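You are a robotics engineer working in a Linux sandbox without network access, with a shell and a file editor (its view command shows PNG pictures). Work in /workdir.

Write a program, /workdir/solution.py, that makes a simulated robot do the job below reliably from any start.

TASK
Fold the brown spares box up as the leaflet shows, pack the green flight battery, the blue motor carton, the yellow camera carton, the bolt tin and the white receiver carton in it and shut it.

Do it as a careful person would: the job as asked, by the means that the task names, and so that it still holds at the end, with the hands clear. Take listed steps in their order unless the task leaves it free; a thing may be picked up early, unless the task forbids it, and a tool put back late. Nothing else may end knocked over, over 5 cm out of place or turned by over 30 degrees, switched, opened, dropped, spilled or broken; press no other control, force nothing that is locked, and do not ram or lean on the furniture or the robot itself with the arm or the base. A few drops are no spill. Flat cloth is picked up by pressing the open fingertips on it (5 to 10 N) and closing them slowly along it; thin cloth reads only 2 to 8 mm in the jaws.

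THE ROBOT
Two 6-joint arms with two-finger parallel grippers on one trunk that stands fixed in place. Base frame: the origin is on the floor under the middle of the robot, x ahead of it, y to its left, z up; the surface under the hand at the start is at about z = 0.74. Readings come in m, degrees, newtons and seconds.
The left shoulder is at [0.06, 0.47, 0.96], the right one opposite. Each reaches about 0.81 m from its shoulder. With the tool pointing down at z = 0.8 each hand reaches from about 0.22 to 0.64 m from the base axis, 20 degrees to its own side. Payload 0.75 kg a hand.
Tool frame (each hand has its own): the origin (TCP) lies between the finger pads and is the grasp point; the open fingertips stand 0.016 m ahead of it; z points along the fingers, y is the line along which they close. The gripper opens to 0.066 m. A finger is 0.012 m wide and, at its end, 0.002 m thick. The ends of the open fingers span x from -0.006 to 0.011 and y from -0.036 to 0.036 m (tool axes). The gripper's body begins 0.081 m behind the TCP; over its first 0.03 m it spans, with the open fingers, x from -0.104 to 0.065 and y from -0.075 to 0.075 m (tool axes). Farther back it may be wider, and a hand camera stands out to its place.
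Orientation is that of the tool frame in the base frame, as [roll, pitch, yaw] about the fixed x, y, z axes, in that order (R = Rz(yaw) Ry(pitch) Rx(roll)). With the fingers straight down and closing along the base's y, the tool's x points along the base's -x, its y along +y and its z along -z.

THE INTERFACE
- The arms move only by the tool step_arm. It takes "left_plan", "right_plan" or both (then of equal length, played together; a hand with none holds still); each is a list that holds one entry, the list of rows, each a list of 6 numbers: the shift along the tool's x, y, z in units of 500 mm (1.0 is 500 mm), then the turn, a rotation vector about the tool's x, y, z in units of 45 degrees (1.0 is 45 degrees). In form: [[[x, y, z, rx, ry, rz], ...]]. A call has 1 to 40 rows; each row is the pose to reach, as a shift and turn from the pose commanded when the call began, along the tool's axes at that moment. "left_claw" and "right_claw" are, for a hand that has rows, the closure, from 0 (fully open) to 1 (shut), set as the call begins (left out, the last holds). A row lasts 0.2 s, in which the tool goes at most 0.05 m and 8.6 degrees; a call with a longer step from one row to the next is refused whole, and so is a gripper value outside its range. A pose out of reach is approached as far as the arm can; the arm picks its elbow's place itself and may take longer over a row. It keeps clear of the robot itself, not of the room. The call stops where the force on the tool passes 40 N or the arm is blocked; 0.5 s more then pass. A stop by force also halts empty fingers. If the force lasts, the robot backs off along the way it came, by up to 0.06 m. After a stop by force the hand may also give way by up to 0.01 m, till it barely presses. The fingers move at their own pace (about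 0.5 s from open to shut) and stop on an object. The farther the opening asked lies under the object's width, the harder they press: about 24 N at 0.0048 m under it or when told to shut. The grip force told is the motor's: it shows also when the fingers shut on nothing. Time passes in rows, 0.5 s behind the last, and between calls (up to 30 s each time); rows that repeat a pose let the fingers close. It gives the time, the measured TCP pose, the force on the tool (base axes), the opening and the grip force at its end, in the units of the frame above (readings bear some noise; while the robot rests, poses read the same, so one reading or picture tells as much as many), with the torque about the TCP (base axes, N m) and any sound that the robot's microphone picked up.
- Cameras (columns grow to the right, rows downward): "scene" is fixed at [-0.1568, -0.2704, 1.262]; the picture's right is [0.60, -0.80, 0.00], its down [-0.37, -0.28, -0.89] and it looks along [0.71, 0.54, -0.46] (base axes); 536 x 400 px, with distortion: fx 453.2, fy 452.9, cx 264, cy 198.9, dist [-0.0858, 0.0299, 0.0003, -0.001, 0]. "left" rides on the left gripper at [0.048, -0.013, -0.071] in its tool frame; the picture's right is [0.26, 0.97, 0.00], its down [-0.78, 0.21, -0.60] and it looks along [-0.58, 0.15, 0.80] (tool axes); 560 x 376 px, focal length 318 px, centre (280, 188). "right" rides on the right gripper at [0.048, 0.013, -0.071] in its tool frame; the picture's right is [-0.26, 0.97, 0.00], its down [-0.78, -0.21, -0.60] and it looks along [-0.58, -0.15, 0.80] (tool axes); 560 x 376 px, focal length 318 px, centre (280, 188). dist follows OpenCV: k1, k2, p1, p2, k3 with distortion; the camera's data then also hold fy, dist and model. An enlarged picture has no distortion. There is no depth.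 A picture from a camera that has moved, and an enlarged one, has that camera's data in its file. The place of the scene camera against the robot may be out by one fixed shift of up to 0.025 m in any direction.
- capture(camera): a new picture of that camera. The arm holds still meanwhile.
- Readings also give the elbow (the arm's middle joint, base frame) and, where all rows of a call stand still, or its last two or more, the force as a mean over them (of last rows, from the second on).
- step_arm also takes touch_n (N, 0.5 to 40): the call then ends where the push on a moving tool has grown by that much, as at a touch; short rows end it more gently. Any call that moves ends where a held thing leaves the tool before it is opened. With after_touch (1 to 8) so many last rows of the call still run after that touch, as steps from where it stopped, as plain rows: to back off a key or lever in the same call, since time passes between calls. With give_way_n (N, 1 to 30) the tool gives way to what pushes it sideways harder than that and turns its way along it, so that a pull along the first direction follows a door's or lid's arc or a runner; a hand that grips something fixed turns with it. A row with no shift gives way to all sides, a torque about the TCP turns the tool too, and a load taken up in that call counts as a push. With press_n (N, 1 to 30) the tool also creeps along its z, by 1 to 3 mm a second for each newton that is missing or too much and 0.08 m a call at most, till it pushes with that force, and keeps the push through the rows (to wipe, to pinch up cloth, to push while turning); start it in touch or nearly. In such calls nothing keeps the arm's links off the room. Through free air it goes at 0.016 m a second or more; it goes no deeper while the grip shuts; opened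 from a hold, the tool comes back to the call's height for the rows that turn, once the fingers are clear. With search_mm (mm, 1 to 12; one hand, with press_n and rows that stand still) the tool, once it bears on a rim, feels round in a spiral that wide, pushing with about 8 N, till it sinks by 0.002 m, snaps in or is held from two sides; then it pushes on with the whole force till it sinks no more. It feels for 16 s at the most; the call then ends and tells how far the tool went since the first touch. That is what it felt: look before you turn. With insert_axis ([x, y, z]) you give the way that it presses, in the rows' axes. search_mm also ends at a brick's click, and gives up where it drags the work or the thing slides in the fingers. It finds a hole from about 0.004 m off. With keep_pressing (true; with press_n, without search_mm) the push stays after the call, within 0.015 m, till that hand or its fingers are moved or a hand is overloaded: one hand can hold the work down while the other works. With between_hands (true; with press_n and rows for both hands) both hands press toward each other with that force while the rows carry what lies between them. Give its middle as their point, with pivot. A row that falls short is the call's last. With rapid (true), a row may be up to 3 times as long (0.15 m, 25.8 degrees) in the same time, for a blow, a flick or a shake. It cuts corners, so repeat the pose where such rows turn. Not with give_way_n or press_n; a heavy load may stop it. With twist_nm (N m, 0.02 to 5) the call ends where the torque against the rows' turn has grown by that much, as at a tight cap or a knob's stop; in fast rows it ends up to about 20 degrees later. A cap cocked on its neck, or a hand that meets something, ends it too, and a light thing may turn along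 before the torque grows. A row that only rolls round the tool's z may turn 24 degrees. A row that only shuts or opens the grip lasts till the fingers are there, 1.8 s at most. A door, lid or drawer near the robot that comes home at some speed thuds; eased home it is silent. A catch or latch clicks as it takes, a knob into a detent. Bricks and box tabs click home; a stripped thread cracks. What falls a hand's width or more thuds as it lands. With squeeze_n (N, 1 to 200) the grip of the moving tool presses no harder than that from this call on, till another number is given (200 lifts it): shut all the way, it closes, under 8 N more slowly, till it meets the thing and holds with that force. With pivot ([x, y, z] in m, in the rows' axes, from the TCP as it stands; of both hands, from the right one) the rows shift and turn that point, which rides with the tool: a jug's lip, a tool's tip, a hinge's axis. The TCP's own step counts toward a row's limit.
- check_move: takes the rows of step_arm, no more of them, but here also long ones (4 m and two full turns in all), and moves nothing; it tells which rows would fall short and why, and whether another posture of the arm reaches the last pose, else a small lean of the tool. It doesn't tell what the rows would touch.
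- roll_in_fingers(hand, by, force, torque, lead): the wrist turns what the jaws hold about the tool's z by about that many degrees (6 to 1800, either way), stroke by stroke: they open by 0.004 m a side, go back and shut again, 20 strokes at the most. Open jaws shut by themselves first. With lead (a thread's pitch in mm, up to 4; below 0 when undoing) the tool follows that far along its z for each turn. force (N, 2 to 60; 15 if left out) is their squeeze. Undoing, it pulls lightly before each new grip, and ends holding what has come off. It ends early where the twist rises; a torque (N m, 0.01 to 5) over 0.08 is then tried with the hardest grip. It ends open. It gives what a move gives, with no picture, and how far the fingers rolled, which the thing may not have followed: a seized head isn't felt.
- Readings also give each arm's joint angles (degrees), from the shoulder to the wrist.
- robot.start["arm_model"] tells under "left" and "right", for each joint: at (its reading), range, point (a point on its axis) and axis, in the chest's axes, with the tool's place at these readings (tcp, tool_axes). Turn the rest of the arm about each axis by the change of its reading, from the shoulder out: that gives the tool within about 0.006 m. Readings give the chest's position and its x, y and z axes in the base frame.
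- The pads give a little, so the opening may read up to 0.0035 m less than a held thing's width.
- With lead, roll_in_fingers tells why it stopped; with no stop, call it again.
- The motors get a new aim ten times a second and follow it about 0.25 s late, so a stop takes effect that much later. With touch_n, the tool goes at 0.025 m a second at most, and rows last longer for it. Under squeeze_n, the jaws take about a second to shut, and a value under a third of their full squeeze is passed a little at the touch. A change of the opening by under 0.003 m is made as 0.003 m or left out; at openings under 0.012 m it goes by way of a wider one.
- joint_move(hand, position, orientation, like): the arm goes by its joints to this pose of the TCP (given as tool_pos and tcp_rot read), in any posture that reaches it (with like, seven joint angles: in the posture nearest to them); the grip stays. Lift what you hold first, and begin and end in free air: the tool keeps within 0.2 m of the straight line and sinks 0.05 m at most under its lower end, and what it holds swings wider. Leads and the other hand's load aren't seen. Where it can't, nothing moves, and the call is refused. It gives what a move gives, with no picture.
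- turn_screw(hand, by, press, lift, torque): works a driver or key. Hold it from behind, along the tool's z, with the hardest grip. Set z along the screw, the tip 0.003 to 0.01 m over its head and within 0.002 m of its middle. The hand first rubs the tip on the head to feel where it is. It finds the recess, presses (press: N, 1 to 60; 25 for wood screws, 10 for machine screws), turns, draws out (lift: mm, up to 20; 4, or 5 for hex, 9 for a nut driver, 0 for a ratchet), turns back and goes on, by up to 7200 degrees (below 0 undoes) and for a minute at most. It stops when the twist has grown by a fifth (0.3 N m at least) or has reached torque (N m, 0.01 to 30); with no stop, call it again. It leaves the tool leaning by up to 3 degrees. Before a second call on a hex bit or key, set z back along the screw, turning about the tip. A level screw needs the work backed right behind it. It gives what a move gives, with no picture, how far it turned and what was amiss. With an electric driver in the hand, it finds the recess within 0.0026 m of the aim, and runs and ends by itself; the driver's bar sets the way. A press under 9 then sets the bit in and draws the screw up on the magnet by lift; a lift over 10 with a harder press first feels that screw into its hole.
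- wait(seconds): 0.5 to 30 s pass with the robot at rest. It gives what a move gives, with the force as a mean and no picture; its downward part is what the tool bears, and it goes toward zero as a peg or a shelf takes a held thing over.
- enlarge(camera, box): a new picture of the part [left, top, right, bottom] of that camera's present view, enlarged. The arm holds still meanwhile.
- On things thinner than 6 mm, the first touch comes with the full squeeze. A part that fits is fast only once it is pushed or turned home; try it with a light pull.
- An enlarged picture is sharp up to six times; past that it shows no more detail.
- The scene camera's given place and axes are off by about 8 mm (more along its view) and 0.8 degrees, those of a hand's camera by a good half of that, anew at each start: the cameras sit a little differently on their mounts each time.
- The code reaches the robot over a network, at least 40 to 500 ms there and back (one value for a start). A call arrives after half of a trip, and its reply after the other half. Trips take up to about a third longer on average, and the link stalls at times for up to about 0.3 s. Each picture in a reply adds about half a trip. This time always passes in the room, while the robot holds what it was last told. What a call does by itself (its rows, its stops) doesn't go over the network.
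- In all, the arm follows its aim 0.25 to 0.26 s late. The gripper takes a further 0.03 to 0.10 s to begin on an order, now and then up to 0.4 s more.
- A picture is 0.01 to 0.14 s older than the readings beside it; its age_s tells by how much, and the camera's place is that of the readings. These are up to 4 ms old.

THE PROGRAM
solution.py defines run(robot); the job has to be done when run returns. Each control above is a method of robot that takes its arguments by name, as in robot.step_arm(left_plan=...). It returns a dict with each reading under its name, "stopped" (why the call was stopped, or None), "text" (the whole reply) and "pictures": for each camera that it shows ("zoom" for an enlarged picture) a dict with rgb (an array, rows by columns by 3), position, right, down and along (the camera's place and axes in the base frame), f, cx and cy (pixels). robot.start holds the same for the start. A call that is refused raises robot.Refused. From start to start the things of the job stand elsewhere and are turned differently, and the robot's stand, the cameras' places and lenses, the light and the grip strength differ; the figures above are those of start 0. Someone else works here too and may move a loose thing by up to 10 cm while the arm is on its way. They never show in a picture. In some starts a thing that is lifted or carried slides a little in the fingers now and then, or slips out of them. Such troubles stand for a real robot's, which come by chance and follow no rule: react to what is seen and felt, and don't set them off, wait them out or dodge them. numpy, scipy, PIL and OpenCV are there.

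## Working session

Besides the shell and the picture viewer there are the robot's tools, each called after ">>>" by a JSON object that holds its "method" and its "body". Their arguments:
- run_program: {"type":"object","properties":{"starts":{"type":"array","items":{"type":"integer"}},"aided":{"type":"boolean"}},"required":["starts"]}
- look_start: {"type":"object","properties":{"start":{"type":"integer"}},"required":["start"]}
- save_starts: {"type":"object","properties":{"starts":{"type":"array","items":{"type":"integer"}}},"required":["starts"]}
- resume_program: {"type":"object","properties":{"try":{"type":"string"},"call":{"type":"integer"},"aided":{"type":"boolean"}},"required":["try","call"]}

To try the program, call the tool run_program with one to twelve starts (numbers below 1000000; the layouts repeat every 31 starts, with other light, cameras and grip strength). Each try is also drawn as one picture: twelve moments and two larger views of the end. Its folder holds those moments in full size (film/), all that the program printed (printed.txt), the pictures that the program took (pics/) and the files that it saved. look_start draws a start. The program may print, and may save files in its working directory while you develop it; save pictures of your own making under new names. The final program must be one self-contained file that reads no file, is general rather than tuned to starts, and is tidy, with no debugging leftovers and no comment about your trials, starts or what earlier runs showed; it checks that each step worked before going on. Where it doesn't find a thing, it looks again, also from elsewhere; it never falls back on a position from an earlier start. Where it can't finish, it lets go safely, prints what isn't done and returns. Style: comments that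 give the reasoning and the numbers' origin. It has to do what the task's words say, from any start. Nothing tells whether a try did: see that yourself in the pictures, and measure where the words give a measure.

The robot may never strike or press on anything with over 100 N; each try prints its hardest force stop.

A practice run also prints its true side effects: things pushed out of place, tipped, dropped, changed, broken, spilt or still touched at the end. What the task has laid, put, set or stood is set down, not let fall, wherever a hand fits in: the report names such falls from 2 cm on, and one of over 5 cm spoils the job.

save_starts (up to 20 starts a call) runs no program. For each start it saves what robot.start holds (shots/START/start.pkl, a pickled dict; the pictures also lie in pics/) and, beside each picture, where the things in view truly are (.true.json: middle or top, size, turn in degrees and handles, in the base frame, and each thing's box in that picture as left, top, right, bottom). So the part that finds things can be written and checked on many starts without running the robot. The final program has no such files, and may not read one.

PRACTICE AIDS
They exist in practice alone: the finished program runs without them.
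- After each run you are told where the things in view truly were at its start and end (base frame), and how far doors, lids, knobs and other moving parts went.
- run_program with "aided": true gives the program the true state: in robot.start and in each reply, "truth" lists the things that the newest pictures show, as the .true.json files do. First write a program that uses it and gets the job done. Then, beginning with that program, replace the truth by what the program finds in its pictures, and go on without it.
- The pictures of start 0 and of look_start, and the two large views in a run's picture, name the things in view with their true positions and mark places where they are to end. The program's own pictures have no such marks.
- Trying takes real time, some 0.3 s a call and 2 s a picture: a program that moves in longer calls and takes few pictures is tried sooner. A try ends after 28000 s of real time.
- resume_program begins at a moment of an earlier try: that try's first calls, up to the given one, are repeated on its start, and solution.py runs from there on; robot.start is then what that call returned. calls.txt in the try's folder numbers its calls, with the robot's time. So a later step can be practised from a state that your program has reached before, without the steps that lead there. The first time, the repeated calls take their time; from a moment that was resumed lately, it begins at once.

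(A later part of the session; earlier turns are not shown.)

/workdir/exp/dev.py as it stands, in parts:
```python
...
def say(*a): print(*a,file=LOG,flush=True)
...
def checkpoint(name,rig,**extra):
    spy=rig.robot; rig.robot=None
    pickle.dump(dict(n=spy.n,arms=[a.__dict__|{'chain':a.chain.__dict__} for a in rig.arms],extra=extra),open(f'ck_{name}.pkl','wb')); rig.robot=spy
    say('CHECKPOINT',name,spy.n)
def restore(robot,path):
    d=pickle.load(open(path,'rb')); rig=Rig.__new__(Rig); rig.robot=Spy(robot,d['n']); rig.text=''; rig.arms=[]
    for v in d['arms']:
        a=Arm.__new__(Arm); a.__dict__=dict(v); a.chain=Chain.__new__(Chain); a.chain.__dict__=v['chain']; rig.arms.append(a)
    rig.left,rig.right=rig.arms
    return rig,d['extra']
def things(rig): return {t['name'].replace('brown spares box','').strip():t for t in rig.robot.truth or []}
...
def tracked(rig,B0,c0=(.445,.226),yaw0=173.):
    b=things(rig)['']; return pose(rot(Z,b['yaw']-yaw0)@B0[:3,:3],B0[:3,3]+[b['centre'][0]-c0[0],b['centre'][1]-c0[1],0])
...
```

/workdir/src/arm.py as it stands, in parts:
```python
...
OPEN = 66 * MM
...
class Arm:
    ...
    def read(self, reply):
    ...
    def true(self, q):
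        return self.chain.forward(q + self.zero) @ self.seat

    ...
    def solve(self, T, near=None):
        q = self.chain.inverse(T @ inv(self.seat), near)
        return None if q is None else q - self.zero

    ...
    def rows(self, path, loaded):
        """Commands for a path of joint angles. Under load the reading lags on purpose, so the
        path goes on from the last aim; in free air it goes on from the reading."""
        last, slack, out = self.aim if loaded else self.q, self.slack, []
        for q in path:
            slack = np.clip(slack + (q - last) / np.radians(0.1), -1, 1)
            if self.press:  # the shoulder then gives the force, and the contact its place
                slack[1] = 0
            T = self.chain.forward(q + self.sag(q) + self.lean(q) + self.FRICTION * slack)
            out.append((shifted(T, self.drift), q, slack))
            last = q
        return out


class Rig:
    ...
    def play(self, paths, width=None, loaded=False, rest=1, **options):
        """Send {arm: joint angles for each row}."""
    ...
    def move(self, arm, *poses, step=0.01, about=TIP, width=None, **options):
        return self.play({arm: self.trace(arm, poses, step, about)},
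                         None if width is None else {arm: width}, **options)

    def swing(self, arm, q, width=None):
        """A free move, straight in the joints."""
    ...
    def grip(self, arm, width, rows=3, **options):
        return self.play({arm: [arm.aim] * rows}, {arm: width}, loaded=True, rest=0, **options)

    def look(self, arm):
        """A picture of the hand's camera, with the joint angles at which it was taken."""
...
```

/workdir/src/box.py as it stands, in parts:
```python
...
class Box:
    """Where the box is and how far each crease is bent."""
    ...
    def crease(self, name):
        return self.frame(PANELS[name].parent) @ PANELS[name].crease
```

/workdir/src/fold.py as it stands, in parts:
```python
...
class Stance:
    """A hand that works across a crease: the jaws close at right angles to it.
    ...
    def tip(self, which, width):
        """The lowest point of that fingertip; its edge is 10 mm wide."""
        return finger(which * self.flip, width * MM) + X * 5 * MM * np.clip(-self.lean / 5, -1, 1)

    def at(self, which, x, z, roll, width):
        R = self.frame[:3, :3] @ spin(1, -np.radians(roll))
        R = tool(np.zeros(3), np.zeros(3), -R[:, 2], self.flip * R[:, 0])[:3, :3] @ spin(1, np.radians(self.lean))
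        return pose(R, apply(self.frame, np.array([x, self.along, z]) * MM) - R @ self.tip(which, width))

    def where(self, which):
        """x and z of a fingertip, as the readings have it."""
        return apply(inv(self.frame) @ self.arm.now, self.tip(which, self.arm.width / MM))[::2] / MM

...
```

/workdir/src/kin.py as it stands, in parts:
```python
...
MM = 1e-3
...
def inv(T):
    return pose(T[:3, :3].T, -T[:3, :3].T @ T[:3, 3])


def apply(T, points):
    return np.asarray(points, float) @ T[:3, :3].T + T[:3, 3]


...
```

```bash
cd /workdir; cat src/fold.py exp/dev.py exp/off.py exp/e8.py exp/e10.py; cat build.py sheet.py; ls runs runs/018_start12 runs/018_start12/film; ls start0 start0/pics
```

```text
from box import *
# ---------------------------------------------------------------- folding

class Stance:
    """A hand that works across a crease: the jaws close at right angles to it.

    Places are in mm from the crease: x outward, z up. 'roll' tips the hand's top inward, about
    the crease. Free choices, made for the arm's sake: which finger is the outer one ('flip'),
    the place along the crease, and a lean about the line along which the jaws close."""

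    INNER, MIDDLE, OUTER = -1, 0, 1

    def __init__(self, arm, frame, flip, lean, along=0):
        self.arm, self.frame, self.flip, self.lean, self.along = arm, frame, flip, lean, along

    def tip(self, which, width):
        """The lowest point of that fingertip; its edge is 10 mm wide."""
        return finger(which * self.flip, width * MM) + X * 5 * MM * np.clip(-self.lean / 5, -1, 1)

    def at(self, which, x, z, roll, width):
        R = self.frame[:3, :3] @ spin(1, -np.radians(roll))
        R = tool(np.zeros(3), np.zeros(3), -R[:, 2], self.flip * R[:, 0])[:3, :3] @ spin(1, np.radians(self.lean))
        return pose(R, apply(self.frame, np.array([x, self.along, z]) * MM) - R @ self.tip(which, width))

    def where(self, which):
        """x and z of a fingertip, as the readings have it."""
        return apply(inv(self.frame) @ self.arm.now, self.tip(which, self.arm.width / MM))[::2] / MM

    def ease(self, keys):
        return ease(self.arm, [self.at(*key) for key in keys]) - abs(self.lean) / 5


def ease(arm, poses):
    """The least margin of the joints over the poses; more than 20 degrees is of no use."""
    q, least = None, 20.0
    for T in poses:
        q = arm.solve(T, q)
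        if q is None:
            return -180.0
        least = min(least, arm.margin(q))
    return least


def best_stance(arms, frame, keys, places=(0,), leans=(0, 10, -10, 20, -20, 30, -30, 40, -40)):
    options = [Stance(arm, frame, flip, lean, along) for arm in arms for flip in (1, -1)
               for lean in leans for along in places]
    scores = [s.ease(keys) - abs(s.along) / 20 for s in options]
    return options[int(np.argmax(scores))], max(scores)


def polar(r, angle, out=0.0):
    """The point r mm up a panel that stands at this angle, 'out' mm off its outer side."""
    a = np.radians(angle)
    return r * np.cos(a) + out * np.sin(a), r * np.sin(a) - out * np.cos(a)


def crease_keys(length):
    """The extreme poses of raise_panel and flatten."""
    r = length - 18
    return [(-1, -12, 60, 0, 66), (-1, -12, -8, -3, 66), (-1, -12, -8, 40, 55), (0, *polar(r, 62), -20, 0),
            (0, *polar(r, 135), 48, 0), (1, -r, -6, -5, 26), (1, 0, 80, 0, 26)]


PRESS = 18      # N on the fingertip that holds the blank down; it then takes a pull of 8 N
OVER = 135      # degrees to which a gripped panel is turned: the jaws' rail then clears the table


def raise_panel(rig, st, length):
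    """Stand a flat panel up with one hand. Returns where the crease is now (x and z).

    No finger gets under flat card. So one fingertip presses on the blank beside the crease, the
    other squeezes the panel's cut edge, and the hand rolls and takes the edge along by friction.
    The crease keeps about half of each bend; after two such strokes the panel is steep enough to
    slide up the finger, and the third ends with it between the jaws."""
    arm, inner = st.arm, st.INNER
    back = min(62 - length, 14)  # the outer tip lands 4 mm off the edge
    level = -2.5                 # the roll that has it at the table while the inner is on the card
    rig.move(arm, st.at(inner, -back, 14, level, 66), width=OPEN)
    miss = st.where(inner)[0] + back
    rig.move(arm, st.at(inner, -back - 0.7 * miss, 0, level, 66), step=0.003, loaded=True, rest=0)
    arm.press, arm.press_at = PRESS, st.tip(inner, 66)
    rig.play({arm: [arm.aim] * 2}, loaded=True)
    (x, z), moved = st.where(inner), -back
    note(rig, st, "landed")
    for stroke, rest in enumerate((0, 25, 40)):
        span = back + length * (np.cos(np.radians(rest)) - 0.19 * np.sin(np.radians(rest)))
        rig.play({arm: rig.trace(arm, [st.at(inner, x, z, level, span)], 0.0008) + [arm.solve(st.at(inner, x, z, level, span), arm.aim)] * 3},
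                 {arm: 0}, loaded=True, squeeze_n=6)
        width = arm.width / MM
        note(rig, st, f"pinched {span:.0f}")
        arm.press_at = st.tip(inner, width)
        last = stroke == 2
        rig.move(arm, st.at(inner, x, z, 20, width / 2 if last else width),
                 st.at(inner, x, z, 35 if last else 42, 3 if last else width - 3), step=0.003 if last else 0.008,
                 about=arm.press_at, loaded=True)
        note(rig, st, "rolled")
        if not last:
            wide = min(back + length + 4, 66)
            arm.press_at = st.tip(inner, wide)
            rig.move(arm, st.at(inner, x, z, level, wide), step=0.012, about=arm.press_at, width=wide * MM, loaded=True)
            note(rig, st, "back")
    x, z = st.where(inner)
    return x + 3, z - 1.5


def flatten(rig, st, length):
    """Fold a panel that is between the jaws right over and press it flat, so that it springs
    back to upright. It is gripped 18 mm below its edge and turned; from there on the outer
    fingertip alone pushes it down, and friction with the table holds the blank."""
    arm, r = st.arm, length - 18
    arm.press = 0
    rig.move(arm, st.at(st.MIDDLE, 6, r / 2, 15, 0), st.at(st.MIDDLE, 10, r - 2, -3, 0), width=36 * MM, loaded=True)
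    note(rig, st, "around")
    rig.move(arm, st.at(st.MIDDLE, 3, r, 0, 0), step=0.002, width=0, squeeze_n=200, loaded=True)
    note(rig, st, "gripped")
    rig.move(arm, *[st.at(st.MIDDLE, *polar(r, a), a - 84, 0) for a in np.linspace(95, OVER, 4)], step=0.008, loaded=True)
    note(rig, st, "over")
    spot = polar(r, OVER, 1.5)
    for width in (9, 18, 28):
        rig.move(arm, st.at(st.OUTER, *spot, OVER - 84, width), width=width * MM, loaded=True, rest=0)
    note(rig, st, "opened")
    tip = st.tip(st.OUTER, 28)
    rig.move(arm, st.at(st.OUTER, *polar(r, OVER + 10, 1.5), 0, 28), step=0.012, about=tip, loaded=True)
    note(rig, st, "unrolled")
    rig.move(arm, *[st.at(st.OUTER, *polar(r, a, 1.5), -5, 28) for a in (160, 175)], step=0.005, about=tip, loaded=True, rest=0)
    arm.press, arm.press_at = PRESS, tip
    rig.play({arm: [arm.aim] * 2}, loaded=True)
    note(rig, st, "flat")
    arm.press = 0
    rig.move(arm, *[st.at(st.OUTER, *polar(r, a, 1.5), -5, 28) for a in (160, 145)], step=0.006, about=tip, loaded=True, rest=0)
    note(rig, st, "easing")


def note(*a):
    pass
from survey import *
import pickle, sys, time
np.set_printoptions(precision=1,suppress=True,linewidth=200)
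LOG=open('log.txt','w')
def say(*a): print(*a,file=LOG,flush=True)
class Spy:
    def __init__(s,robot,n=0): s.r=robot; s.n=n; s.start=robot.start; s.Refused=robot.Refused; s.last=robot.start; s.t=0; s.truth=robot.start.get('truth')
    def __getattr__(s,name):
        def f(**k):
            s.n+=1; r=getattr(s.r,name)(**k); s.last=r; s.t=r.get('time',s.t); s.truth=r.get('truth',s.truth)
            if r.get('stopped'): say('   STOP',s.n,r['stopped'][:150])
            for l in r['text'].split('\n'):
                if any(w in l for w in ('sound','click','thud','heard','short','slid','left the')): say('   TXT',s.n,l[:200])
            return r
        return f
def checkpoint(name,rig,**extra):
    spy=rig.robot; rig.robot=None
    pickle.dump(dict(n=spy.n,arms=[a.__dict__|{'chain':a.chain.__dict__} for a in rig.arms],extra=extra),open(f'ck_{name}.pkl','wb')); rig.robot=spy
    say('CHECKPOINT',name,spy.n)
def restore(robot,path):
    d=pickle.load(open(path,'rb')); rig=Rig.__new__(Rig); rig.robot=Spy(robot,d['n']); rig.text=''; rig.arms=[]
    for v in d['arms']:
        a=Arm.__new__(Arm); a.__dict__=dict(v); a.chain=Chain.__new__(Chain); a.chain.__dict__=v['chain']; rig.arms.append(a)
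    rig.left,rig.right=rig.arms
    return rig,d['extra']
def things(rig): return {t['name'].replace('brown spares box','').strip():t for t in rig.robot.truth or []}
def true_box(rig):
    b=things(rig)['']; return on_table(*b['centre'][:2],np.radians(b['yaw']),0.74)
def report(rig,tag,B=None,pic=False):
    if pic: rig.call('capture',camera='scene')
    T=things(rig); s=' '.join(f"{''.join(w[0] for w in n.split()).upper()}={t['now']:.0f}" for n,t in sorted(T.items()) if 'now' in t and abs(t['now'])>0.4)
    b=T.get('',{}); o=''
    if B is not None:
        for a in rig.arms:
            if a.now[2,3]<0.9: o+=f" | {a.side[0]} tip {apply(inv(B)@a.now,TIP)*1000} err {B[:3,:3].T@(apply(a.now,TIP)-apply(a.goal,TIP))*1000} w{a.width*1000:.0f} F{B[:3,:3].T@a.force}"
    say(f"[{rig.robot.n} {rig.robot.t:.0f}s] {tag}: {s} box {b.get('centre')} {b.get('yaw')} t{b.get('tilt')}{o}")
def snap(rig,name,P,w=70):
    c=rig.scene; u=pixels(c,apply(inv(camera_pose(c)),P)); H,W=c['rgb'].shape[:2]
    x=int(np.clip(u[0]-w,0,W-2*w)); y=int(np.clip(u[1]-w*.75,0,H-1.5*w))
    z=rig.call('enlarge',camera='scene',box=[x,y,x+2*w,y+int(1.5*w)])['pictures']['zoom']
    cv2.imwrite(f's_{rig.robot.n:03d}_{name}.png',z['rgb'][:,:,::-1])
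def tracked(rig,B0,c0=(.445,.226),yaw0=173.):
    b=things(rig)['']; return pose(rot(Z,b['yaw']-yaw0)@B0[:3,:3],B0[:3,3]+[b['centre'][0]-c0[0],b['centre'][1]-c0[1],0])
from fold import *
def note(rig,st,tag):
    a=st.arm
    report(rig,f'{tag} in={st.where(-1)} out={st.where(1)} w={a.width*1000:.1f} g={rig.robot.last.get(a.side+"_grip_force")} F={np.linalg.norm(a.force):.0f}')
def report(rig,tag,B=None,pic=False):
    if pic: rig.call('capture',camera='scene')
    T=things(rig); s=' '.join(f"{''.join(w[0] for w in n.split()).upper()}={t['now']:.0f}" for n,t in sorted(T.items()) if 'now' in t and abs(t['now'])>1.5)
    b=T.get('',{}); c=b.get('centre',[0,0,0])
    say(f"[{rig.robot.n} {rig.robot.t:.0f}s] {tag}: {s} box {c[0]*1000:.0f},{c[1]*1000:.0f},{c[2]*1000-740:.0f} {b.get('yaw')}"+(f" t{b.get('tilt')}" if b.get('tilt') else ''))
# offline helpers
import sys,json,pickle,glob
sys.path[:0]=['/workdir/src']
from survey import *
np.set_printoptions(precision=1,suppress=True,linewidth=200)
def load_shot(png):
    s=json.load(open(png.replace('.png','.json'))); s['rgb']=cv2.imread(png)[:,:,::-1].copy(); return s
def load_arms(path):
    d=pickle.load(open(path,'rb')); out=[]
    for v in d['arms']:
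        a=Arm.__new__(Arm); a.__dict__=dict(v); a.chain=Chain.__new__(Chain); a.chain.__dict__=v['chain']; out.append(a)
    return out,d['extra']
def posed(arm,s):
    s['q']=arm.chain.inverse(camera_pose(s)@inv(arm.told_mount)); s['pose']=arm.true(s['q'])@arm.mount; return s
from dev import *
def run(robot):
    rig,x=restore(robot,'/workdir/runs/015_start12/ck_a.pkl'); rig.scene=x['scene']
    B=shifted(x['B'],[.004,.002,0])
    L,R=rig.arms; L.press=20; L.press_at=finger(-1)
    P=lambda *v: apply(B,np.array(v)*MM); D=lambda *v: B[:3,:3]@np.array(v,float)
    def F(xin,z,roll,w,sx=-1,y=0):
        a=np.radians(roll); out=D(sx*np.cos(a),0,np.sin(a)); al=D(sx*np.sin(a),0,-np.cos(a))
        return tool(finger(-1,w*MM),P(sx*xin,y,z),al,out)
    def rep(tag):
        M=inv(B)@L.now
        report(rig,f'{tag} in={apply(M,finger(-1,L.width))*1000} out={apply(M,finger(1,L.width))*1000} g={rig.robot.last.get("left_grip_force")}')
    L.press=0
    rig.move(L,F(88,20,20,23)); rig.move(L,F(86,20,20,66),width=OPEN,rest=3); rig.look(L)
    for stage,rolls in enumerate(((10,20,30,40),(10,20,30,40),(10,20,30,40),(10,20,30,40))):
        rig.move(L,F(86,8,-1,66)); rig.move(L,F(86,-1,-1,66),step=.003); 
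        L.press=22; rig.move(L,F(86,-1,-1,66),loaded=True); rep(f'--- stage {stage}')
        rig.grip(L,0,rows=2,squeeze_n=7); rep('closed')
        for roll in rolls:
            L.press_at=finger(-1,L.width)
            rig.move(L,F(88,-1,roll,L.width*1000),step=.012,loaded=True); rep(f'{roll}')
        snap(rig,'b',P(-120,0,20),50)
        L.press=0; rig.move(L,F(86,8,30,L.width*1000),loaded=True)
        rig.move(L,F(86,8,20,66),width=OPEN,rest=3); rep('open'); rig.look(L)
        checkpoint(f's{stage}',rig,**x)
    rig.call('wait',seconds=5); report(rig,'waited')
from dev import *
def run(robot):
    rig,x=restore(robot,'/workdir/runs/009_start12/ck_cal.pkl'); B0=x['B']; rig.scene=x['scene']
    L,R=rig.arms; box=Box(B0)
    for name in ('right side','left side'):
        st,e=best_stance([L],box.crease(name),crease_keys(51.5),leans=(0,10,-10)); say(name,st.flip,st.lean,e)
        rig.swing(L,L.solve(st.at(-1,-10,90,0,66)),width=OPEN); rig.look(L)
        try:
            x0,z0=raise_panel(rig,st,51.5); say(x0,z0); st.frame=st.frame@pose(p=np.array([x0,0,z0])*MM)
            checkpoint(name[0]+'up',rig,**x)
            flatten(rig,st,51.5); snap(rig,'a',st.frame[:3,3],50)
            rig.move(L,st.at(1,-35,40,-5,28),st.at(1,-30,70,0,28),loaded=True); rig.move(L,st.at(1,-30,100,0,28),width=OPEN); note(rig,st,'left it')
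        except Stopped as e: say('stopped'); break
        report(rig,'done',pic=True); box.place=tracked(rig,B0)
        checkpoint(name[0],rig,**x)
    rig.call('wait',seconds=20); report(rig,'later')
import sys,re
# usage: build.py part1.py part2.py ... -> solution.py
out=[]
for f in sys.argv[1:]:
    t=open(f).read()
    t=re.sub(r'(?m)^from \w+ import \*.*\n','',t)
    out.append(t)
open('/workdir/solution.py','w').write('\n\n'.join(out))
import sys,glob,cv2,numpy as np
# sheet.py cols width files...
cols,w=int(sys.argv[1]),int(sys.argv[2]); fs=sys.argv[3:]; h=int(w*.74)
W=np.zeros((h*((len(fs)+cols-1)//cols),w*cols,3),np.uint8)
for i,f in enumerate(fs):
    im=cv2.imread(f); s=min(w/im.shape[1],h/im.shape[0]); im=cv2.resize(im,None,fx=s,fy=s,interpolation=cv2.INTER_AREA)[:h,:w]
    cv2.putText(im,f.split('/')[-1][:-4],(3,14),0,.5,(0,0,255),1,cv2.LINE_AA)
    W[(i//cols)*h:(i//cols)*h+im.shape[0],(i%cols)*w:(i%cols)*w+im.shape[1]]=im
cv2.imwrite('/workdir/m0.png',W)
runs:
003_start5
004_start15
005_start0
006_start17
006_start22
007_start18
008_start15
009_start12
010_start12
011_start12
012_start12
013_start12
014_start12
015_start12
016_start12
017_start12
018_start12

runs/018_start12:
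calls.txt
film
film.png
log.txt
pics
printed.txt
solution.py

runs/018_start12/film:
00_83s.png
01_90s.png
02_90s.png
03_96s.png
04_104s.png
05_104s.png
06_110s.png
07_110s.png
08_120s.png
09_147s.png
10_147s.png
11_147s.png
start0:
pics

start0/pics:
000_left.json
000_left.png
000_right.json
000_right.png
000_scene.json
000_scene.png
```

View /workdir/start0/pics/000_scene.png

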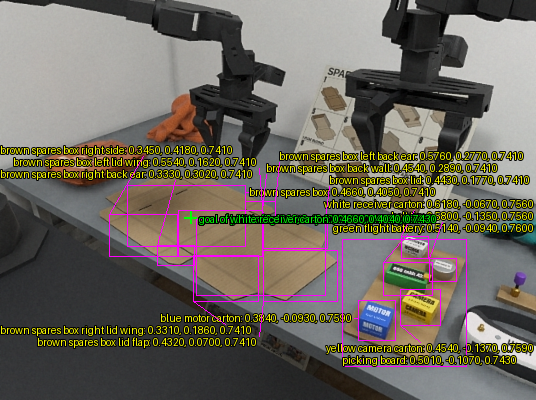

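```bash
cd /workdir; for r in 015 016 018; do echo == $r; cat runs/${r}_start12/log.txt | sed 's/np.float64//g; s/  */ /g' | cut -c1-220 | head -40; done; cat exp/e6.py; cat exp/e5.py | head -30
```

```text
== 015
[35 96s] above in=[-86.7 0.4 12.5] out=[-152.6 0.5 9.8] g=None: box [0.445, 0.226, 0.741] 173.0 t0 | l tip [-119.6 0.4 11.1] err [-0.7 0.4 0.6] w66 F[19.2 -7.3 2.1]
[36 98s] down in=[-88. 0.6 -0.2] out=[-154. 0.6 -2.6] g=0.0: box [0.445, 0.226, 0.741] 173.0 t0 | l tip [-121. 0.6 -1.4] err [-2. 0.6 2.1] w66 F[10.9 -2.8 3.3]
[37 99s] press in=[-88.6 1. -1.2] out=[-154.6 1.2 -3.1] g=0.0: box [0.445, 0.226, 0.741] 173.0 t0 | l tip [-121.6 1.1 -2.2] err [-2.6 1.1 0.3] w66 F[-16.7 7.3 15.5]
[38 106s] closed in=[-89.7 0.8 -1.4] out=[-146.9 1. -3.9] g=5.9: box [0.446, 0.226, 0.741] 173.0 t0 | l tip [-118.3 0.9 -2.7] err [ 0.7 0.9 -0.2] w57 F[10.6 -3.3 16.1]
[40 108s] 0 in=[-89.6 1.4 -1.2] out=[-146.9 1.6 -0.9] g=4.8: LS=3 box [0.446, 0.226, 0.741] 173.0 t0 | l tip [-118.2 1.5 -1.1] err [ 0.1 1.5 -0.1] w57 F[-15.9 6.3 17.2]
[41 109s] 4 in=[-89.6 1.3 -0.9] out=[-146.5 1.6 3. ] g=5.8: LS=7 box [0.446, 0.226, 0.741] 173.0 t0 | l tip [-118. 1.4 1. ] err [0.2 1.4 0. ] w57 F[-16.7 6.6 16.4]
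[42 111s] 10 in=[-89.2 1.4 -0.8] out=[-145.1 1.6 8.9] g=3.9: LS=14 box [0.446, 0.226, 0.741] 173.0 t0 | l tip [-117.1 1.5 4.1] err [0.7 1.5 0.1] w57 F[-17.6 6.6 15.3]
[43 115s] 20 in=[-88.3 1. 0.1] out=[-140.6 1.1 18.7] g=3.4: LS=25 box [0.445, 0.227, 0.741] 173.0 t0 | l tip [-114.4 1.1 9.4] err [2.1 1.1 0.6] w56 F[-16.7 8.1 16.4]
[44 118s] 30 in=[-93.3 0.1 0.8] out=[-113.3 0.4 11.7] g=0.1: LS=8 box [0.449, 0.228, 0.741] 173.0 t0 | l tip [-103.3 0.2 6.2] err [11.2 0.2 -7.1] w23 F[-0.8 2.4 16.3]
CHECKPOINT a 46
[47 120s] open in=[-86. -2.4 0.6] out=[-142.5 -2. 32.5] g=0.0: LS=8 box [0.443, 0.23, 0.741] 173.0 t0 | l tip [-114.3 -2.2 16.6] err [ 4. -2.2 1.1] w65 F[ 7.1 -2.9 17.3]
[48 126s] waited: LS=8 box [0.443, 0.23, 0.741] 173.0 t0
== 016
[52 127s] --- stage 0 in=[-88.8 0.2 -1.3] out=[-154.8 0.3 -1.7] g=0.0: LS=6 box [0.457, 0.229, 0.741] 173.0 t0
[53 133s] closed in=[-89. 0. -1.3] out=[-154.1 0.3 -1.7] g=7.4: LS=7 box [0.458, 0.229, 0.741] 173.0 t0
[54 134s] 10 in=[-88.3 0.3 -0.8] out=[-151.5 0.5 10.6] g=6.8: LS=20 box [0.457, 0.229, 0.741] 173.0 t0
[55 136s] 20 in=[-87. 0. -0.1] out=[-146. 0. 21.] g=4.7: LS=33 box [0.456, 0.23, 0.741] 173.0 t0
[56 138s] 30 in=[-86.4 0.4 0.4] out=[-138.9 0.3 30.6] g=6.4: LS=46 box [0.456, 0.23, 0.741] 173.0 t0
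[57 140s] 40 in=[-86.7 1.7 1.4] out=[-131.3 1.6 38.8] g=6.4: LS=58 box [0.456, 0.23, 0.741] 173.0 t0
 STOP 59 stopped in row 4 (left hand): the held thing left the tool; the commanded pose is now the measured one
 TXT 59 stopped in row 4 (left hand): the held thing left the tool; the commanded pose is now the measured one
[60 144s] open in=[-90.9 2.6 19.3] out=[-152.5 2.1 42.3] g=0.0: LS=27 box [0.449, 0.231, 0.741] 173.0 t0
CHECKPOINT s0 61
[64 149s] --- stage 1 in=[-86.3 -0.3 -1.2] out=[-152.3 -0.1 -2.9] g=0.5: LS=27 box [0.449, 0.231, 0.741] 173.0 t0
[65 155s] closed in=[-90.8 -0.1 -1.2] out=[-141.5 0.3 -2.8] g=7.4: LS=28 box [0.453, 0.231, 0.741] 173.0 t0
[66 157s] 10 in=[-87.9 -0.6 -0.5] out=[-136.1 -0.4 7.3] g=7.4: LS=41 box [0.45, 0.232, 0.741] 173.0 t0
[67 158s] 20 in=[-85.1 -1.6 0.4] out=[-129.2 -1.4 15.3] g=6.4: LS=52 box [0.446, 0.233, 0.741] 174.0 t0
[68 160s] 30 in=[-85.1 -1.5 0.9] out=[-124.2 -1.3 22.5] g=5.9: LS=64 box [0.446, 0.233, 0.741] 174.0 t0
[69 162s] 40 in=[-86. -0.4 1.9] out=[-118.8 -0.7 28.5] g=4.3: LS=74 box [0.445, 0.233, 0.741] 174.0 t0
 STOP 71 stopped in row 4 (left hand): the held thing left the tool; the commanded pose is now the measured one
 TXT 71 stopped in row 4 (left hand): the held thing left the tool; the commanded pose is now the measured one
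[72 166s] open in=[-91.2 2.2 20. ] out=[-153.1 2.4 41.8] g=0.1: LS=37 RS=1 box [0.44, 0.231, 0.742] 174.0 t0
CHECKPOINT s1 73
[76 171s] --- stage 2 in=[-84.6 -1.2 -0.9] out=[-150.2 -0.8 -4.2] g=0.2: LS=37 RS=1 box [0.44, 0.231, 0.741] 174.0 t0
[77 177s] closed in=[-94.8 -0.7 -1.4] out=[-131.9 -0.3 -3.7] g=4.5: LS=37 RS=1 box [0.449, 0.23, 0.741] 173.0 t0
[78 178s] 10 in=[-86.6 -2.4 -0.4] out=[-117.6 -2.4 3.7] g=3.8: LS=57 RS=1 box [0.441, 0.232, 0.741] 174.0 t0
[79 180s] 20 in=[-85.1 -2.8 0.1] out=[-103.7 -2.8 5.7] g=4.8: LS=81 RS=1 box [0.44, 0.233, 0.741] 174.0 t0
[80 181s] 30 in=[-85.2 -2.9 0.6] out=[-87.6 -2.9 1.8] g=15.4: LS=111 RS=1 box [0.441, 0.234, 0.741] 174.0 t0
[81 182s] 40 in=[-83.8 -1.6 1.5] out=[-85.7 -1.6 3. ] g=14.5: LS=121 RS=1 box [0.44, 0.235, 0.741] 173.0 t0
[84 186s] open in=[-91.2 1.6 20.3] out=[-152.9 2.1 42.1] g=0.0: LS=64 RS=1 box [0.443, 0.23, 0.742] 172.0 t0
CHECKPOINT s2 85
[88 192s] --- stage 3 in=[-83.5 -1.5 -1. ] out=[-148.8 -1.4 -4.5] g=0.0: LS=64 RS=1 box [0.443, 0.23, 0.742] 172.0 t0
[89 198s] closed in=[-100.4 -1. -1.5] out=[-120.1 -0.9 -3. ] g=4.3: LS=64 RS=1 box [0.457, 0.229, 0.741] 172.0 t0
[90 199s] 10 in=[-89.4 -3.2 -0.3] out=[-93.3 -3.1 0.2] g=5.7: LS=96 RS=1 box [0.446, 0.231, 0.741] 173.0 t0
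[91 200s] 20 in=[-82.3 -4.7 0.1] out=[-85.2 -4.7 1. ] g=5.5: LS=104 RS=1 box [0.439, 0.233, 0.741] 174.0 t0
[92 202s] 30 in=[-82. -4.6 0.7] out=[-84.7 -4.6 2.1] g=6.3: LS=111 RS=1 box [0.438, 0.234, 0.741] 174.0 t0
[93 203s] 40 in=[-82.1 -3.2 1.5] out=[-84.5 -3.2 3.3] g=5.9: LS=120 RS=1 box [0.438, 0.234, 0.741] 174.0 t0
[96 207s] open in=[-90.5 1.7 19.6] out=[-152.8 2.3 41.6] g=0.0: LS=67 RS=1 box [0.443, 0.23, 0.742] 172.0 t0
CHECKPOINT s3 97
[98 213s] waited: LS=67 RS=1 box [0.443, 0.23, 0.742] 172.0 t0
== 018
right side -1 0 9.85255140702612
[37 99s] landed in=[-9. -0.1] out=[56.7 -2.4] w=65.7 g=0.0 F=18: box 445,227,1 173.0
[38 101s] pinched 62 in=[-5.3 -0.2] out=[55. -2.4] w=60.3 g=12.6 F=16: box 442,227,1 173.0
[39 104s] rolled in=[0.2 2.2] out=[19.4 18.5] w=25.2 g=0.1 F=13: box 440,228,1 174.0
[40 107s] back in=[-6.9 -0.1] out=[57.9 -2.6] w=64.8 g=0.0 F=21: box 445,227,1 173.0
[41 110s] pinched 53 in=[-3.4 -0.3] out=[54.8 -2. ] w=58.2 g=4.4 F=19: box 442,228,1 173.0
[42 113s] rolled in=[-1.6 0.4] out=[20.5 19.3] w=29.1 g=0.1 F=12: RS=4 box 444,227,1 174.0
[43 116s] back in=[-7.5 -0.5] out=[57.5 -2.9] w=65.1 g=0.1 F=21: RS=5 box 450,226,1 173.0
[44 120s] pinched 44 in=[-3.7 -0.3] out=[50. -1.5] w=53.7 g=4.3 F=24: RS=6 box 446,228,1 173.0
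 STOP 45 stopped in row 27 (left hand): the force on the tool passed its limit at 40 N (the readings are from after the stop); the commanded pose is now the me
stopped
[46 147s] later: RS=15 box 474,218,1 174.0
from dev import *
def run(robot):
    rig,x=restore(robot,'/workdir/runs/009_start12/ck_cal.pkl'); B=x['B']; rig.scene=x['scene']
    L,R=rig.arms
    P=lambda *v: apply(B,np.array(v)*MM); D=lambda *v: B[:3,:3]@np.array(v,float)
    def F(xin,z,roll,w,sx=-1,y=0):
        a=np.radians(roll); out=D(sx*np.cos(a),0,np.sin(a)); al=D(sx*np.sin(a),0,-np.cos(a))
        return tool(finger(-1,w*MM),P(sx*xin,y,z),al,out)
    def rep(tag):
        M=inv(B)@L.now
        report(rig,f'{tag} in={apply(M,finger(-1,L.width))*1000} out={apply(M,finger(1,L.width))*1000} g={rig.robot.last.get("left_grip_force")}',B)
    rig.swing(L,L.solve(F(86,70,0,66))); rig.move(L,F(86,12,-2.5,66))
    rig.look(L); rep('above')
    rig.move(L,F(86,-2,-2.5,66),step=.003,loaded=True); rep('down')
    L.press=20; L.press_at=finger(-1)
    rig.move(L,F(86,-1,-2.5,66),step=.003,loaded=True,rest=3); rep('press')
    rig.grip(L,0,rows=6,squeeze_n=4); rep('closed'); rig.look(L)
    w=L.width*1000; xin=-apply(inv(B)@L.now,finger(-1,L.width))[0]*1000
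    for roll in (0,4,10,20,30):
        rig.move(L,F(xin,-1,roll,w),step=.002,loaded=True); rep(f'{roll}')
    rig.look(L);snap(rig,'b',P(-120,0,0),50)
    checkpoint('a',rig,**x)
    rig.move(L,F(xin,-1,30,66),step=.003,loaded=True,width=66*MM); rep('open')
    rig.call('wait',seconds=5); report(rig,'waited')
from dev import *
def run(robot):
    rig,x=restore(robot,'/workdir/runs/009_start12/ck_cal.pkl'); B=x['B']; rig.scene=x['scene']
    L,R=rig.arms
    P=lambda *v: apply(B,np.array(v)*MM); D=lambda *v: B[:3,:3]@np.array(v,float)
    # far side (box -x): outward = -x
    def F(xin,z,roll,w,sx=-1,y=0):
        a=np.radians(roll); out=D(sx*np.cos(a),0,np.sin(a)); al=D(sx*np.sin(a),0,-np.cos(a))
        return tool(finger(-1,w*MM),P(sx*xin,y,z),al,out)
    def rep(tag):
        M=inv(B)@L.now
        report(rig,f'{tag} in={apply(M,finger(-1,L.width))*1000} out={apply(M,finger(1,L.width))*1000}',B)
    q=L.solve(F(87,3,-2,66)); say(np.degrees(q))
    rig.swing(L,L.solve(F(87,70,-2,66))); rig.move(L,F(87,12,-2,66)); say(rig.settle(L,.7*MM)*1000)
    rig.look(L); rep('above')
    rig.move(L,F(87,0,-2,66),step=.003,loaded=True); rep('down'); rig.look(L); snap(rig,'a',P(-120,0,0),50)
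    rig.move(L,F(87,0,-2,58),step=.002,loaded=True,width=58*MM); rep('closed'); rig.look(L)
    rig.move(L,F(87,0,5,56),F(87,0,12,55),step=.004,loaded=True,width=54*MM); rep('rolled'); rig.look(L); snap(rig,'b',P(-120,0,0),50)
    for roll,w in ((20,50),(25,42),(25,30),(20,18),(10,8),(0,5),(15,5),(30,5)):
        rig.move(L,F(87,0,roll,w),step=.004,loaded=True,width=w*MM); rep(f'{roll} {w}')
        if w in (42,18,5): snap(rig,'c',P(-120,0,0),50)
    rig.move(L,F(87,0,10,35),step=.006,loaded=True,width=35*MM); rep('open')
    rig.move(L,F(87,70,0,66),step=.01,loaded=True,width=66*MM); rep('up');snap(rig,'d',P(-120,0,0),50)
    rig.call('wait',seconds=5); report(rig,'waited')
```

```bash
cd /workdir; python3 - <<'E'
import json,glob
t=json.load(open(glob.glob('shots/12/**/*scene.true.json',recursive=True)[0]))
print(type(t))
for x in (t if isinstance(t,list) else t.get('things',t)): print(json.dumps(x)[:420])
E
cat runs/018_start12/printed.txt | tail -20
```

```text
<class 'dict'>
{"name": "brown spares box", "centre": [0.445, 0.226, 0.741], "size": [0.193, 0.183, 0.003], "yaw": 173.0, "tilt": 0, "foot_top_z": [0.74, 0.743], "box": [222, 185, 299, 210]}
{"name": "green flight battery", "centre": [0.484, -0.247, 0.76], "size": [0.075, 0.034, 0.029], "yaw": -89.0, "tilt": 0, "foot_top_z": [0.746, 0.775], "box": [316, 262, 350, 298]}
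{"name": "brown spares box inside", "top": [0.445, 0.225, 0.743], "size": [0.166, 0.146], "yaw": 173.0}
{"name": "blue motor carton", "centre": [0.355, -0.23, 0.759], "size": [0.044, 0.044, 0.027], "yaw": -88.0, "tilt": 0, "foot_top_z": [0.746, 0.773], "box": [238, 267, 270, 298]}
{"name": "yellow camera carton", "centre": [0.419, -0.283, 0.759], "size": [0.05, 0.036, 0.026], "yaw": -97.0, "tilt": 0, "foot_top_z": [0.746, 0.772], "box": [286, 280, 315, 313]}
{"name": "bolt tin", "centre": [0.544, -0.296, 0.756], "size": [0.045, 0.044, 0.02], "yaw": -92.0, "tilt": 0, "foot_top_z": [0.746, 0.766], "box": [365, 280, 394, 306]}
{"name": "white receiver carton", "centre": [0.591, -0.234, 0.756], "size": [0.042, 0.03, 0.02], "yaw": -98.0, "tilt": 0, "foot_top_z": [0.746, 0.766], "box": [376, 259, 401, 282]}
{"name": "picking board", "centre": [0.47, -0.259, 0.743], "size": [0.13, 0.3, 0.006], "yaw": -92.0, "tilt": 0, "foot_top_z": [0.74, 0.746], "box": [232, 265, 431, 327]}
{"name": "brown spares box right lid wing", "centre": [0.306, 0.009, 0.741], "handles": [[0.29, -0.001, 0.741]], "moves": "turns", "axis": [0.12, 0.99, 0.0], "pivot": [0.326, 0.01, 0.741], "now": 0.0, "shut_open": [90.0, 0.0], "box": [201, 219, 224, 251]}
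{"name": "brown spares box right back ear", "centre": [0.31, 0.125, 0.741], "handles": [[0.312, 0.103, 0.741]], "moves": "turns", "axis": [-0.99, 0.12, 0.0], "pivot": [0.313, 0.153, 0.741], "now": 0.0, "shut_open": [90.0, 0.0], "box": [202, 210, 221, 220]}
{"name": "brown spares box lid flap", "centre": [0.405, -0.108, 0.741], "handles": [[0.403, -0.122, 0.741]], "moves": "turns", "axis": [-0.99, 0.12, 0.0], "pivot": [0.407, -0.087, 0.741], "now": 0.0, "shut_open": [90.0, 0.0], "box": [224, 248, 312, 262]}
{"name": "brown spares box lid", "centre": [0.418, -0.001, 0.741], "moves": "turns", "axis": [-0.99, 0.12, 0.0], "pivot": [0.428, 0.085, 0.741], "now": 0.0, "shut_open": [90.0, 0.0], "box": [221, 215, 314, 252]}
{"name": "brown spares box back wall", "centre": [0.431, 0.11, 0.741], "moves": "turns", "axis": [-0.99, 0.12, 0.0], "pivot": [0.434, 0.135, 0.741], "now": -0.0, "shut_open": [90.0, 0.0], "box": [222, 207, 302, 219]}
{"name": "brown spares box right side", "centre": [0.324, 0.241, 0.741], "moves": "turns", "axis": [0.12, 0.99, 0.0], "pivot": [0.349, 0.238, 0.741], "now": 0.0, "shut_open": [90.0, 0.0], "box": [202, 188, 225, 211]}
{"name": "video goggles", "centre": [0.415, -0.49, 0.766], "size": [0.172, 0.119, 0.052], "yaw": -90.0, "tilt": 0, "foot_top_z": [0.74, 0.792], "box": [285, 336, 409, 407]}
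{"name": "purple antenna", "centre": [0.539, -0.46, 0.773], "size": [0.017, 0.016, 0.046], "yaw": -90.0, "tilt": 0, "foot_top_z": [0.75, 0.796], "box": [428, 336, 447, 374]}
```

```bash
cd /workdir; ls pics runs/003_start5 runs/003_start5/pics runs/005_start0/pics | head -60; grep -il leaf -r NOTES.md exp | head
```

```text
pics:

runs/003_start5:
calls.txt
film
film.png
pics
printed.txt
solution.py
z_a.png
z_b.png
z_c.png
z_d.png
z_e.png
z_f.png

runs/003_start5/pics:
000_left.json
000_left.png
000_right.json
000_right.png
000_scene.json
000_scene.png
001_zoom.json
001_zoom.png
002_zoom.json
002_zoom.png
003_zoom.json
003_zoom.png
004_zoom.json
004_zoom.png
005_zoom.json
005_zoom.png
006_zoom.json
006_zoom.png

runs/005_start0/pics:
000_left.json
000_left.png
000_right.json
000_right.png
000_scene.json
000_scene.png
005_left.json
005_left.png
008_left.json
008_left.png
NOTES.md
```

```bash
cd /workdir; python3 sheet.py 3 520 runs/003_start5/z_*.png
```

```text
(no output)
```

View /workdir/m0.png

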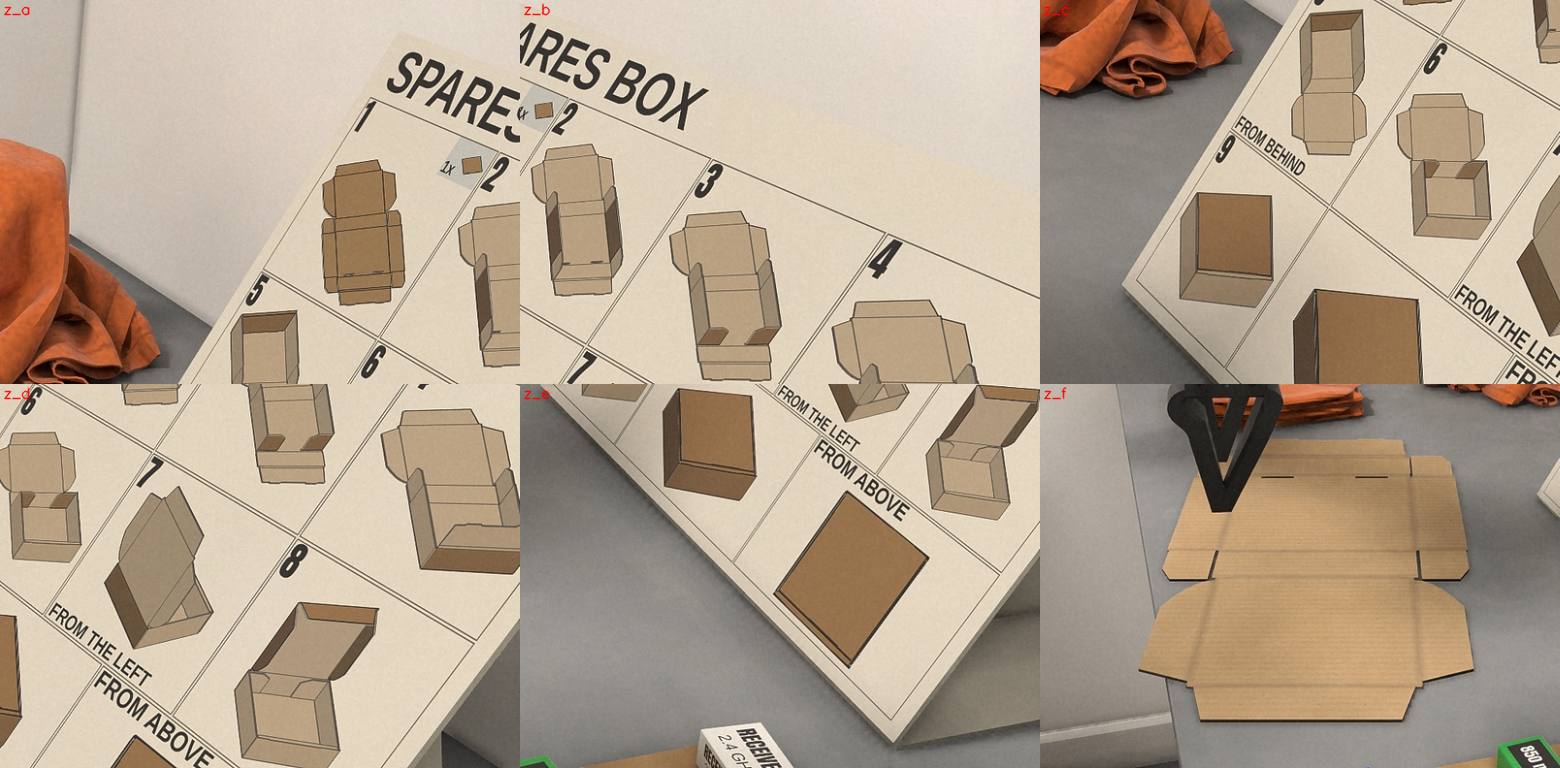

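```bash
cd /workdir; python3 - <<'E'
import re
s=open('src/arm.py').read()
s=s.replace("""            if self.press:  # the shoulder then gives the force, and the contact its place
                slack[1] = 0
""","")
open('src/arm.py','w').write(s)
E
cat > exp/e11.py <<'E'
from dev import *
def run(robot):
    rig,x=restore(robot,'/workdir/runs/009_start12/ck_cal.pkl'); B0=x['B']; rig.scene=x['scene']
    L,R=rig.arms; box=Box(B0)
    def n(tag):
        c0=st.frame; c=Box(tracked(rig,B0)).crease(name); d=apply(inv(c0),c[:3,3])*1000
        T=things(rig).get(name,{})
        say(f"{rig.robot.n} {rig.robot.t:.0f}s {tag}: ang={T.get('now')} in={st.where(-1)-[d[0],0]} out={st.where(1)-[d[0],0]} w={L.width*1000:.1f} g={rig.robot.last.get('left_grip_force')} F={c0[:3,:3].T@L.force} moved={d[:2]} dq={np.degrees(L.q-L.aim)}")
    for name,flip in (('right side',-1),):
        st=Stance(L,box.crease(name),flip,0)
        rig.swing(L,L.solve(st.at(-1,-10,90,0,66)),width=OPEN); rig.look(L)
        try:
          for rolls,back in (((3,8,15,22),10),((5,15,30,45),10),((5,15,30,45),12),((5,15,30,40),12)):
            st.frame=Box(tracked(rig,B0)).crease(name)
            a=np.radians(things(rig)[name]['now']); w=min(66,back+51.5*np.cos(a)+6)
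            rig.move(L,st.at(-1,-back,12,-2.5,w),width=w*MM)
            rig.move(L,st.at(-1,-back,-1,-2.5,w),step=.003,loaded=True); n('down')
            L.press,L.press_at=18,st.tip(-1,w)
            rig.play({L:[L.aim]*2},loaded=True); n('press')
            rig.grip(L,0,rows=2,squeeze_n=6); n('closed')
            xi,zi=st.where(-1)
            for r in rolls:
                L.press_at=st.tip(-1,L.width/MM)
                rig.move(L,st.at(-1,xi-1,-1,r,L.width/MM),step=.008,about=L.press_at,loaded=True); n(r)
            w=min(66,L.width/MM+25)
            rig.move(L,st.at(-1,xi,-1,r,w),step=.02,width=w*MM,loaded=True,rest=2); n('open')
            L.press=0
            rig.move(L,st.at(-1,xi-3,10,r-10,66),st.at(-1,-12,14,0,66),width=OPEN,loaded=True); n('up')
        except Stopped as e: n('stopped')
        checkpoint(name[0],rig,**x)
E
./b exp/e11.py
```

```text
(no output)
```

>>> {"method": "resume_program", "body": {"try": "runs/009_start12", "call": 32, "aided": true}}

```text
start 12: the program ran to its end; ended at 112 s after 11 calls; force stops 1, the hardest at 41 N; side effects: spares box is still touched; picture: runs/019_start12/film.png
truly, at the start (base frame, m): brown spares box middle [0.445, 0.226, 0.741], turned 173.0 degrees; green flight battery middle [0.484, -0.247, 0.76], turned -89.0 degrees; brown spares box inside top [0.445, 0.225, 0.743], turned 173.0 degrees; blue motor carton middle [0.355, -0.23, 0.759], turned -88.0 degrees; yellow camera carton middle [0.419, -0.283, 0.759], turned -97.0 degrees; bolt tin middle [0.544, -0.296, 0.756], turned -92.0 degrees; white receiver carton middle [0.591, -0.234, 0.756], turned -98.0 degrees; picking board middle [0.47, -0.259, 0.743], turned -92.0 degrees; brown spares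 box right lid wing middle [0.306, 0.009, 0.741], turned to 0.0 degrees (shut 90.0, open 0.0); brown spares box right back ear middle [0.31, 0.125, 0.741], turned to 0.0 degrees (shut 90.0, open 0.0); brown spares box lid flap middle [0.405, -0.108, 0.741], turned to 0.0 degrees (shut 90.0, open 0.0); brown spares box lid middle [0.418, -0.001, 0.741], turned to 0.0 degrees (shut 90.0, open 0.0); brown spares box back wall middle [0.431, 0.11, 0.741], turned to -0.0 degrees (shut 90.0, open 0.0); brown spares box right side middle [0.324, 0.241, 0.741], turned to 0.0 degrees (shut 90.0, open 0.0); video goggles middle [0.415, -0.49, 0.766], turned -90.0 degrees; purple antenna middle [0.539, -0.46, 0.773], turned -90.0 degrees
truly, at the end (base frame, m): brown spares box middle [0.44, 0.226, 0.741], turned 174.0 degrees; green flight battery middle [0.484, -0.247, 0.76], turned -89.0 degrees; brown spares box inside top [0.44, 0.225, 0.743], turned 174.0 degrees; blue motor carton middle [0.355, -0.23, 0.759], turned -88.0 degrees; yellow camera carton middle [0.419, -0.283, 0.759], turned -97.0 degrees; bolt tin middle [0.544, -0.296, 0.756], turned -92.0 degrees; white receiver carton middle [0.591, -0.234, 0.756], turned -98.0 degrees; brown spares box right side middle [0.318, 0.24, 0.742], turned to 0.7 degrees (shut 90.0, open 0.0); brown spares box right back ear middle [0.306, 0.123, 0.742], turned to 0.5 degrees (shut 90.0, open 0.0); brown spares box right front ear middle [0.331, 0.356, 0.742], turned to 0.5 degrees (shut 90.0, open 0.0); brown spares box front wall middle [0.453, 0.343, 0.742], turned to 0.5 degrees (shut 90.0, open 0.0); brown spares box back wall middle [0.427, 0.11, 0.742], turned to 0.2 degrees (shut 90.0, open 0.0); brown spares box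 wall top middle [0.456, 0.372, 0.742], turned to -0.0 degrees (shut 90.0, open 0.0); brown spares box inner wall middle [0.459, 0.4, 0.742], turned to -0.0 degrees (shut 90.0, open 0.0); brown spares box left side middle [0.561, 0.213, 0.742], turned to 0.0 degrees (shut 90.0, open 0.0); brown spares box right lid wing middle [0.303, 0.007, 0.742], turned to 0.1 degrees (shut 90.0, open 0.0)
truly, parts that move: brown spares box right lid wing turns from 90 (shut) to 0 (open) degrees: 0 at the start, 0 to 0.1 on the way, 0.1 at the end; brown spares box right back ear turns from 90 (shut) to 0 (open) degrees: 0 at the start, 0 to 0.5 on the way, 0.5 at the end; brown spares box lid flap turns from 90 (shut) to 0 (open) degrees: 0 at the start, 0 to 0 on the way, 0 at the end; brown spares box lid turns from 90 (shut) to 0 (open) degrees: 0 at the start, 0 to 0 on the way, 0 at the end; brown spares box back wall turns from 90 (shut) to 0 (open) degrees: -0 at the start, -0 to 0.2 on the way, 0.2 at the end; brown spares box right side turns from 90 (shut) to 0 (open) degrees: 0 at the start, 0 to 0.7 on the way, 0.7 at the end; brown spares box inner wall turns from 90 (shut) to 0 (open) degrees: -0 at the start, -0 to -0 on the way, -0 at the end; brown spares box wall top turns from 90 (shut) to 0 (open) degrees: -0 at the start, -0 to -0 on the way, -0 at the end
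```

```bash
cd /workdir; ./l
```

```text
runs/019_start12
36 98s down: ang=0.0 in=[-8.1 0.2] out=[57.8 -2.4] w=66.0 g=0.0 F=[ 1.5 -0.5 15.4] moved=[0. 0.] dq=[ 0. -0.3 0.2 0.5 0.3 -0.9]
37 99s press: ang=0.0 in=[-7.4 -0.2] out=[57.9 -2.7] w=65.4 g=0.0 F=[-5.3 3.2 31. ] moved=[0. 0.] dq=[ 0.1 -0.3 0.2 0.3 0.3 -0.2]
38 105s closed: ang=0.2 in=[-6.8 -0.5] out=[54.1 -2.7] w=60.9 g=5.7 F=[-1.3 1.6 26.3] moved=[ 3.1 -0.7] dq=[ 0.3 -0.3 0.3 0.2 0.5 0.2]
39 106s 3: ang=0.2 in=[-6.3 -0.4] out=[46.8 2.1] w=53.1 g=2.0 F=[ 2.6 -2.7 18. ] moved=[ 4.1 -0.5] dq=[-0.1 -0.1 0.1 -0.3 -0.2 -0.1]
40 108s 8: ang=0.2 in=[-6.3 -0.5] out=[28.8 4.2] w=35.4 g=1.1 F=[ 3.3 -3.5 18.6] moved=[ 9.2 -1. ] dq=[-0.3 -0. 0.3 -0. -0.6 -0.5]
41 109s 15: ang=0.2 in=[-6.6 -0.6] out=[5.3 2.6] w=12.3 g=0.1 F=[ 5.8 -4.6 17.8] moved=[13.3 -1.5] dq=[-0.2 0.3 0.2 -0.1 -0.3 -0.2]
42 110s 22: ang=0.2 in=[-6.2 -1.1] out=[-6.2 -1.1] w=0.0 g=25.9 F=[18.7 -7.3 25.4] moved=[15.2 0.4] dq=[ 0.3 0.1 1. 0. 0.1 -0. ]
 STOP 43 stopped in row 2 (left hand): the force on the tool passed its limit at 41 N (the readings are from after the stop); the commanded pose is now the mea
43 112s stopped: ang=0.7 in=[-5.9 0.2] out=[12.4 7.9] w=19.8 g=0.1 F=[-2.9 1.3 0.3] moved=[5. 2.3] dq=[0. 0. 0. 0. 0. 0.]
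CHECKPOINT r 43
```

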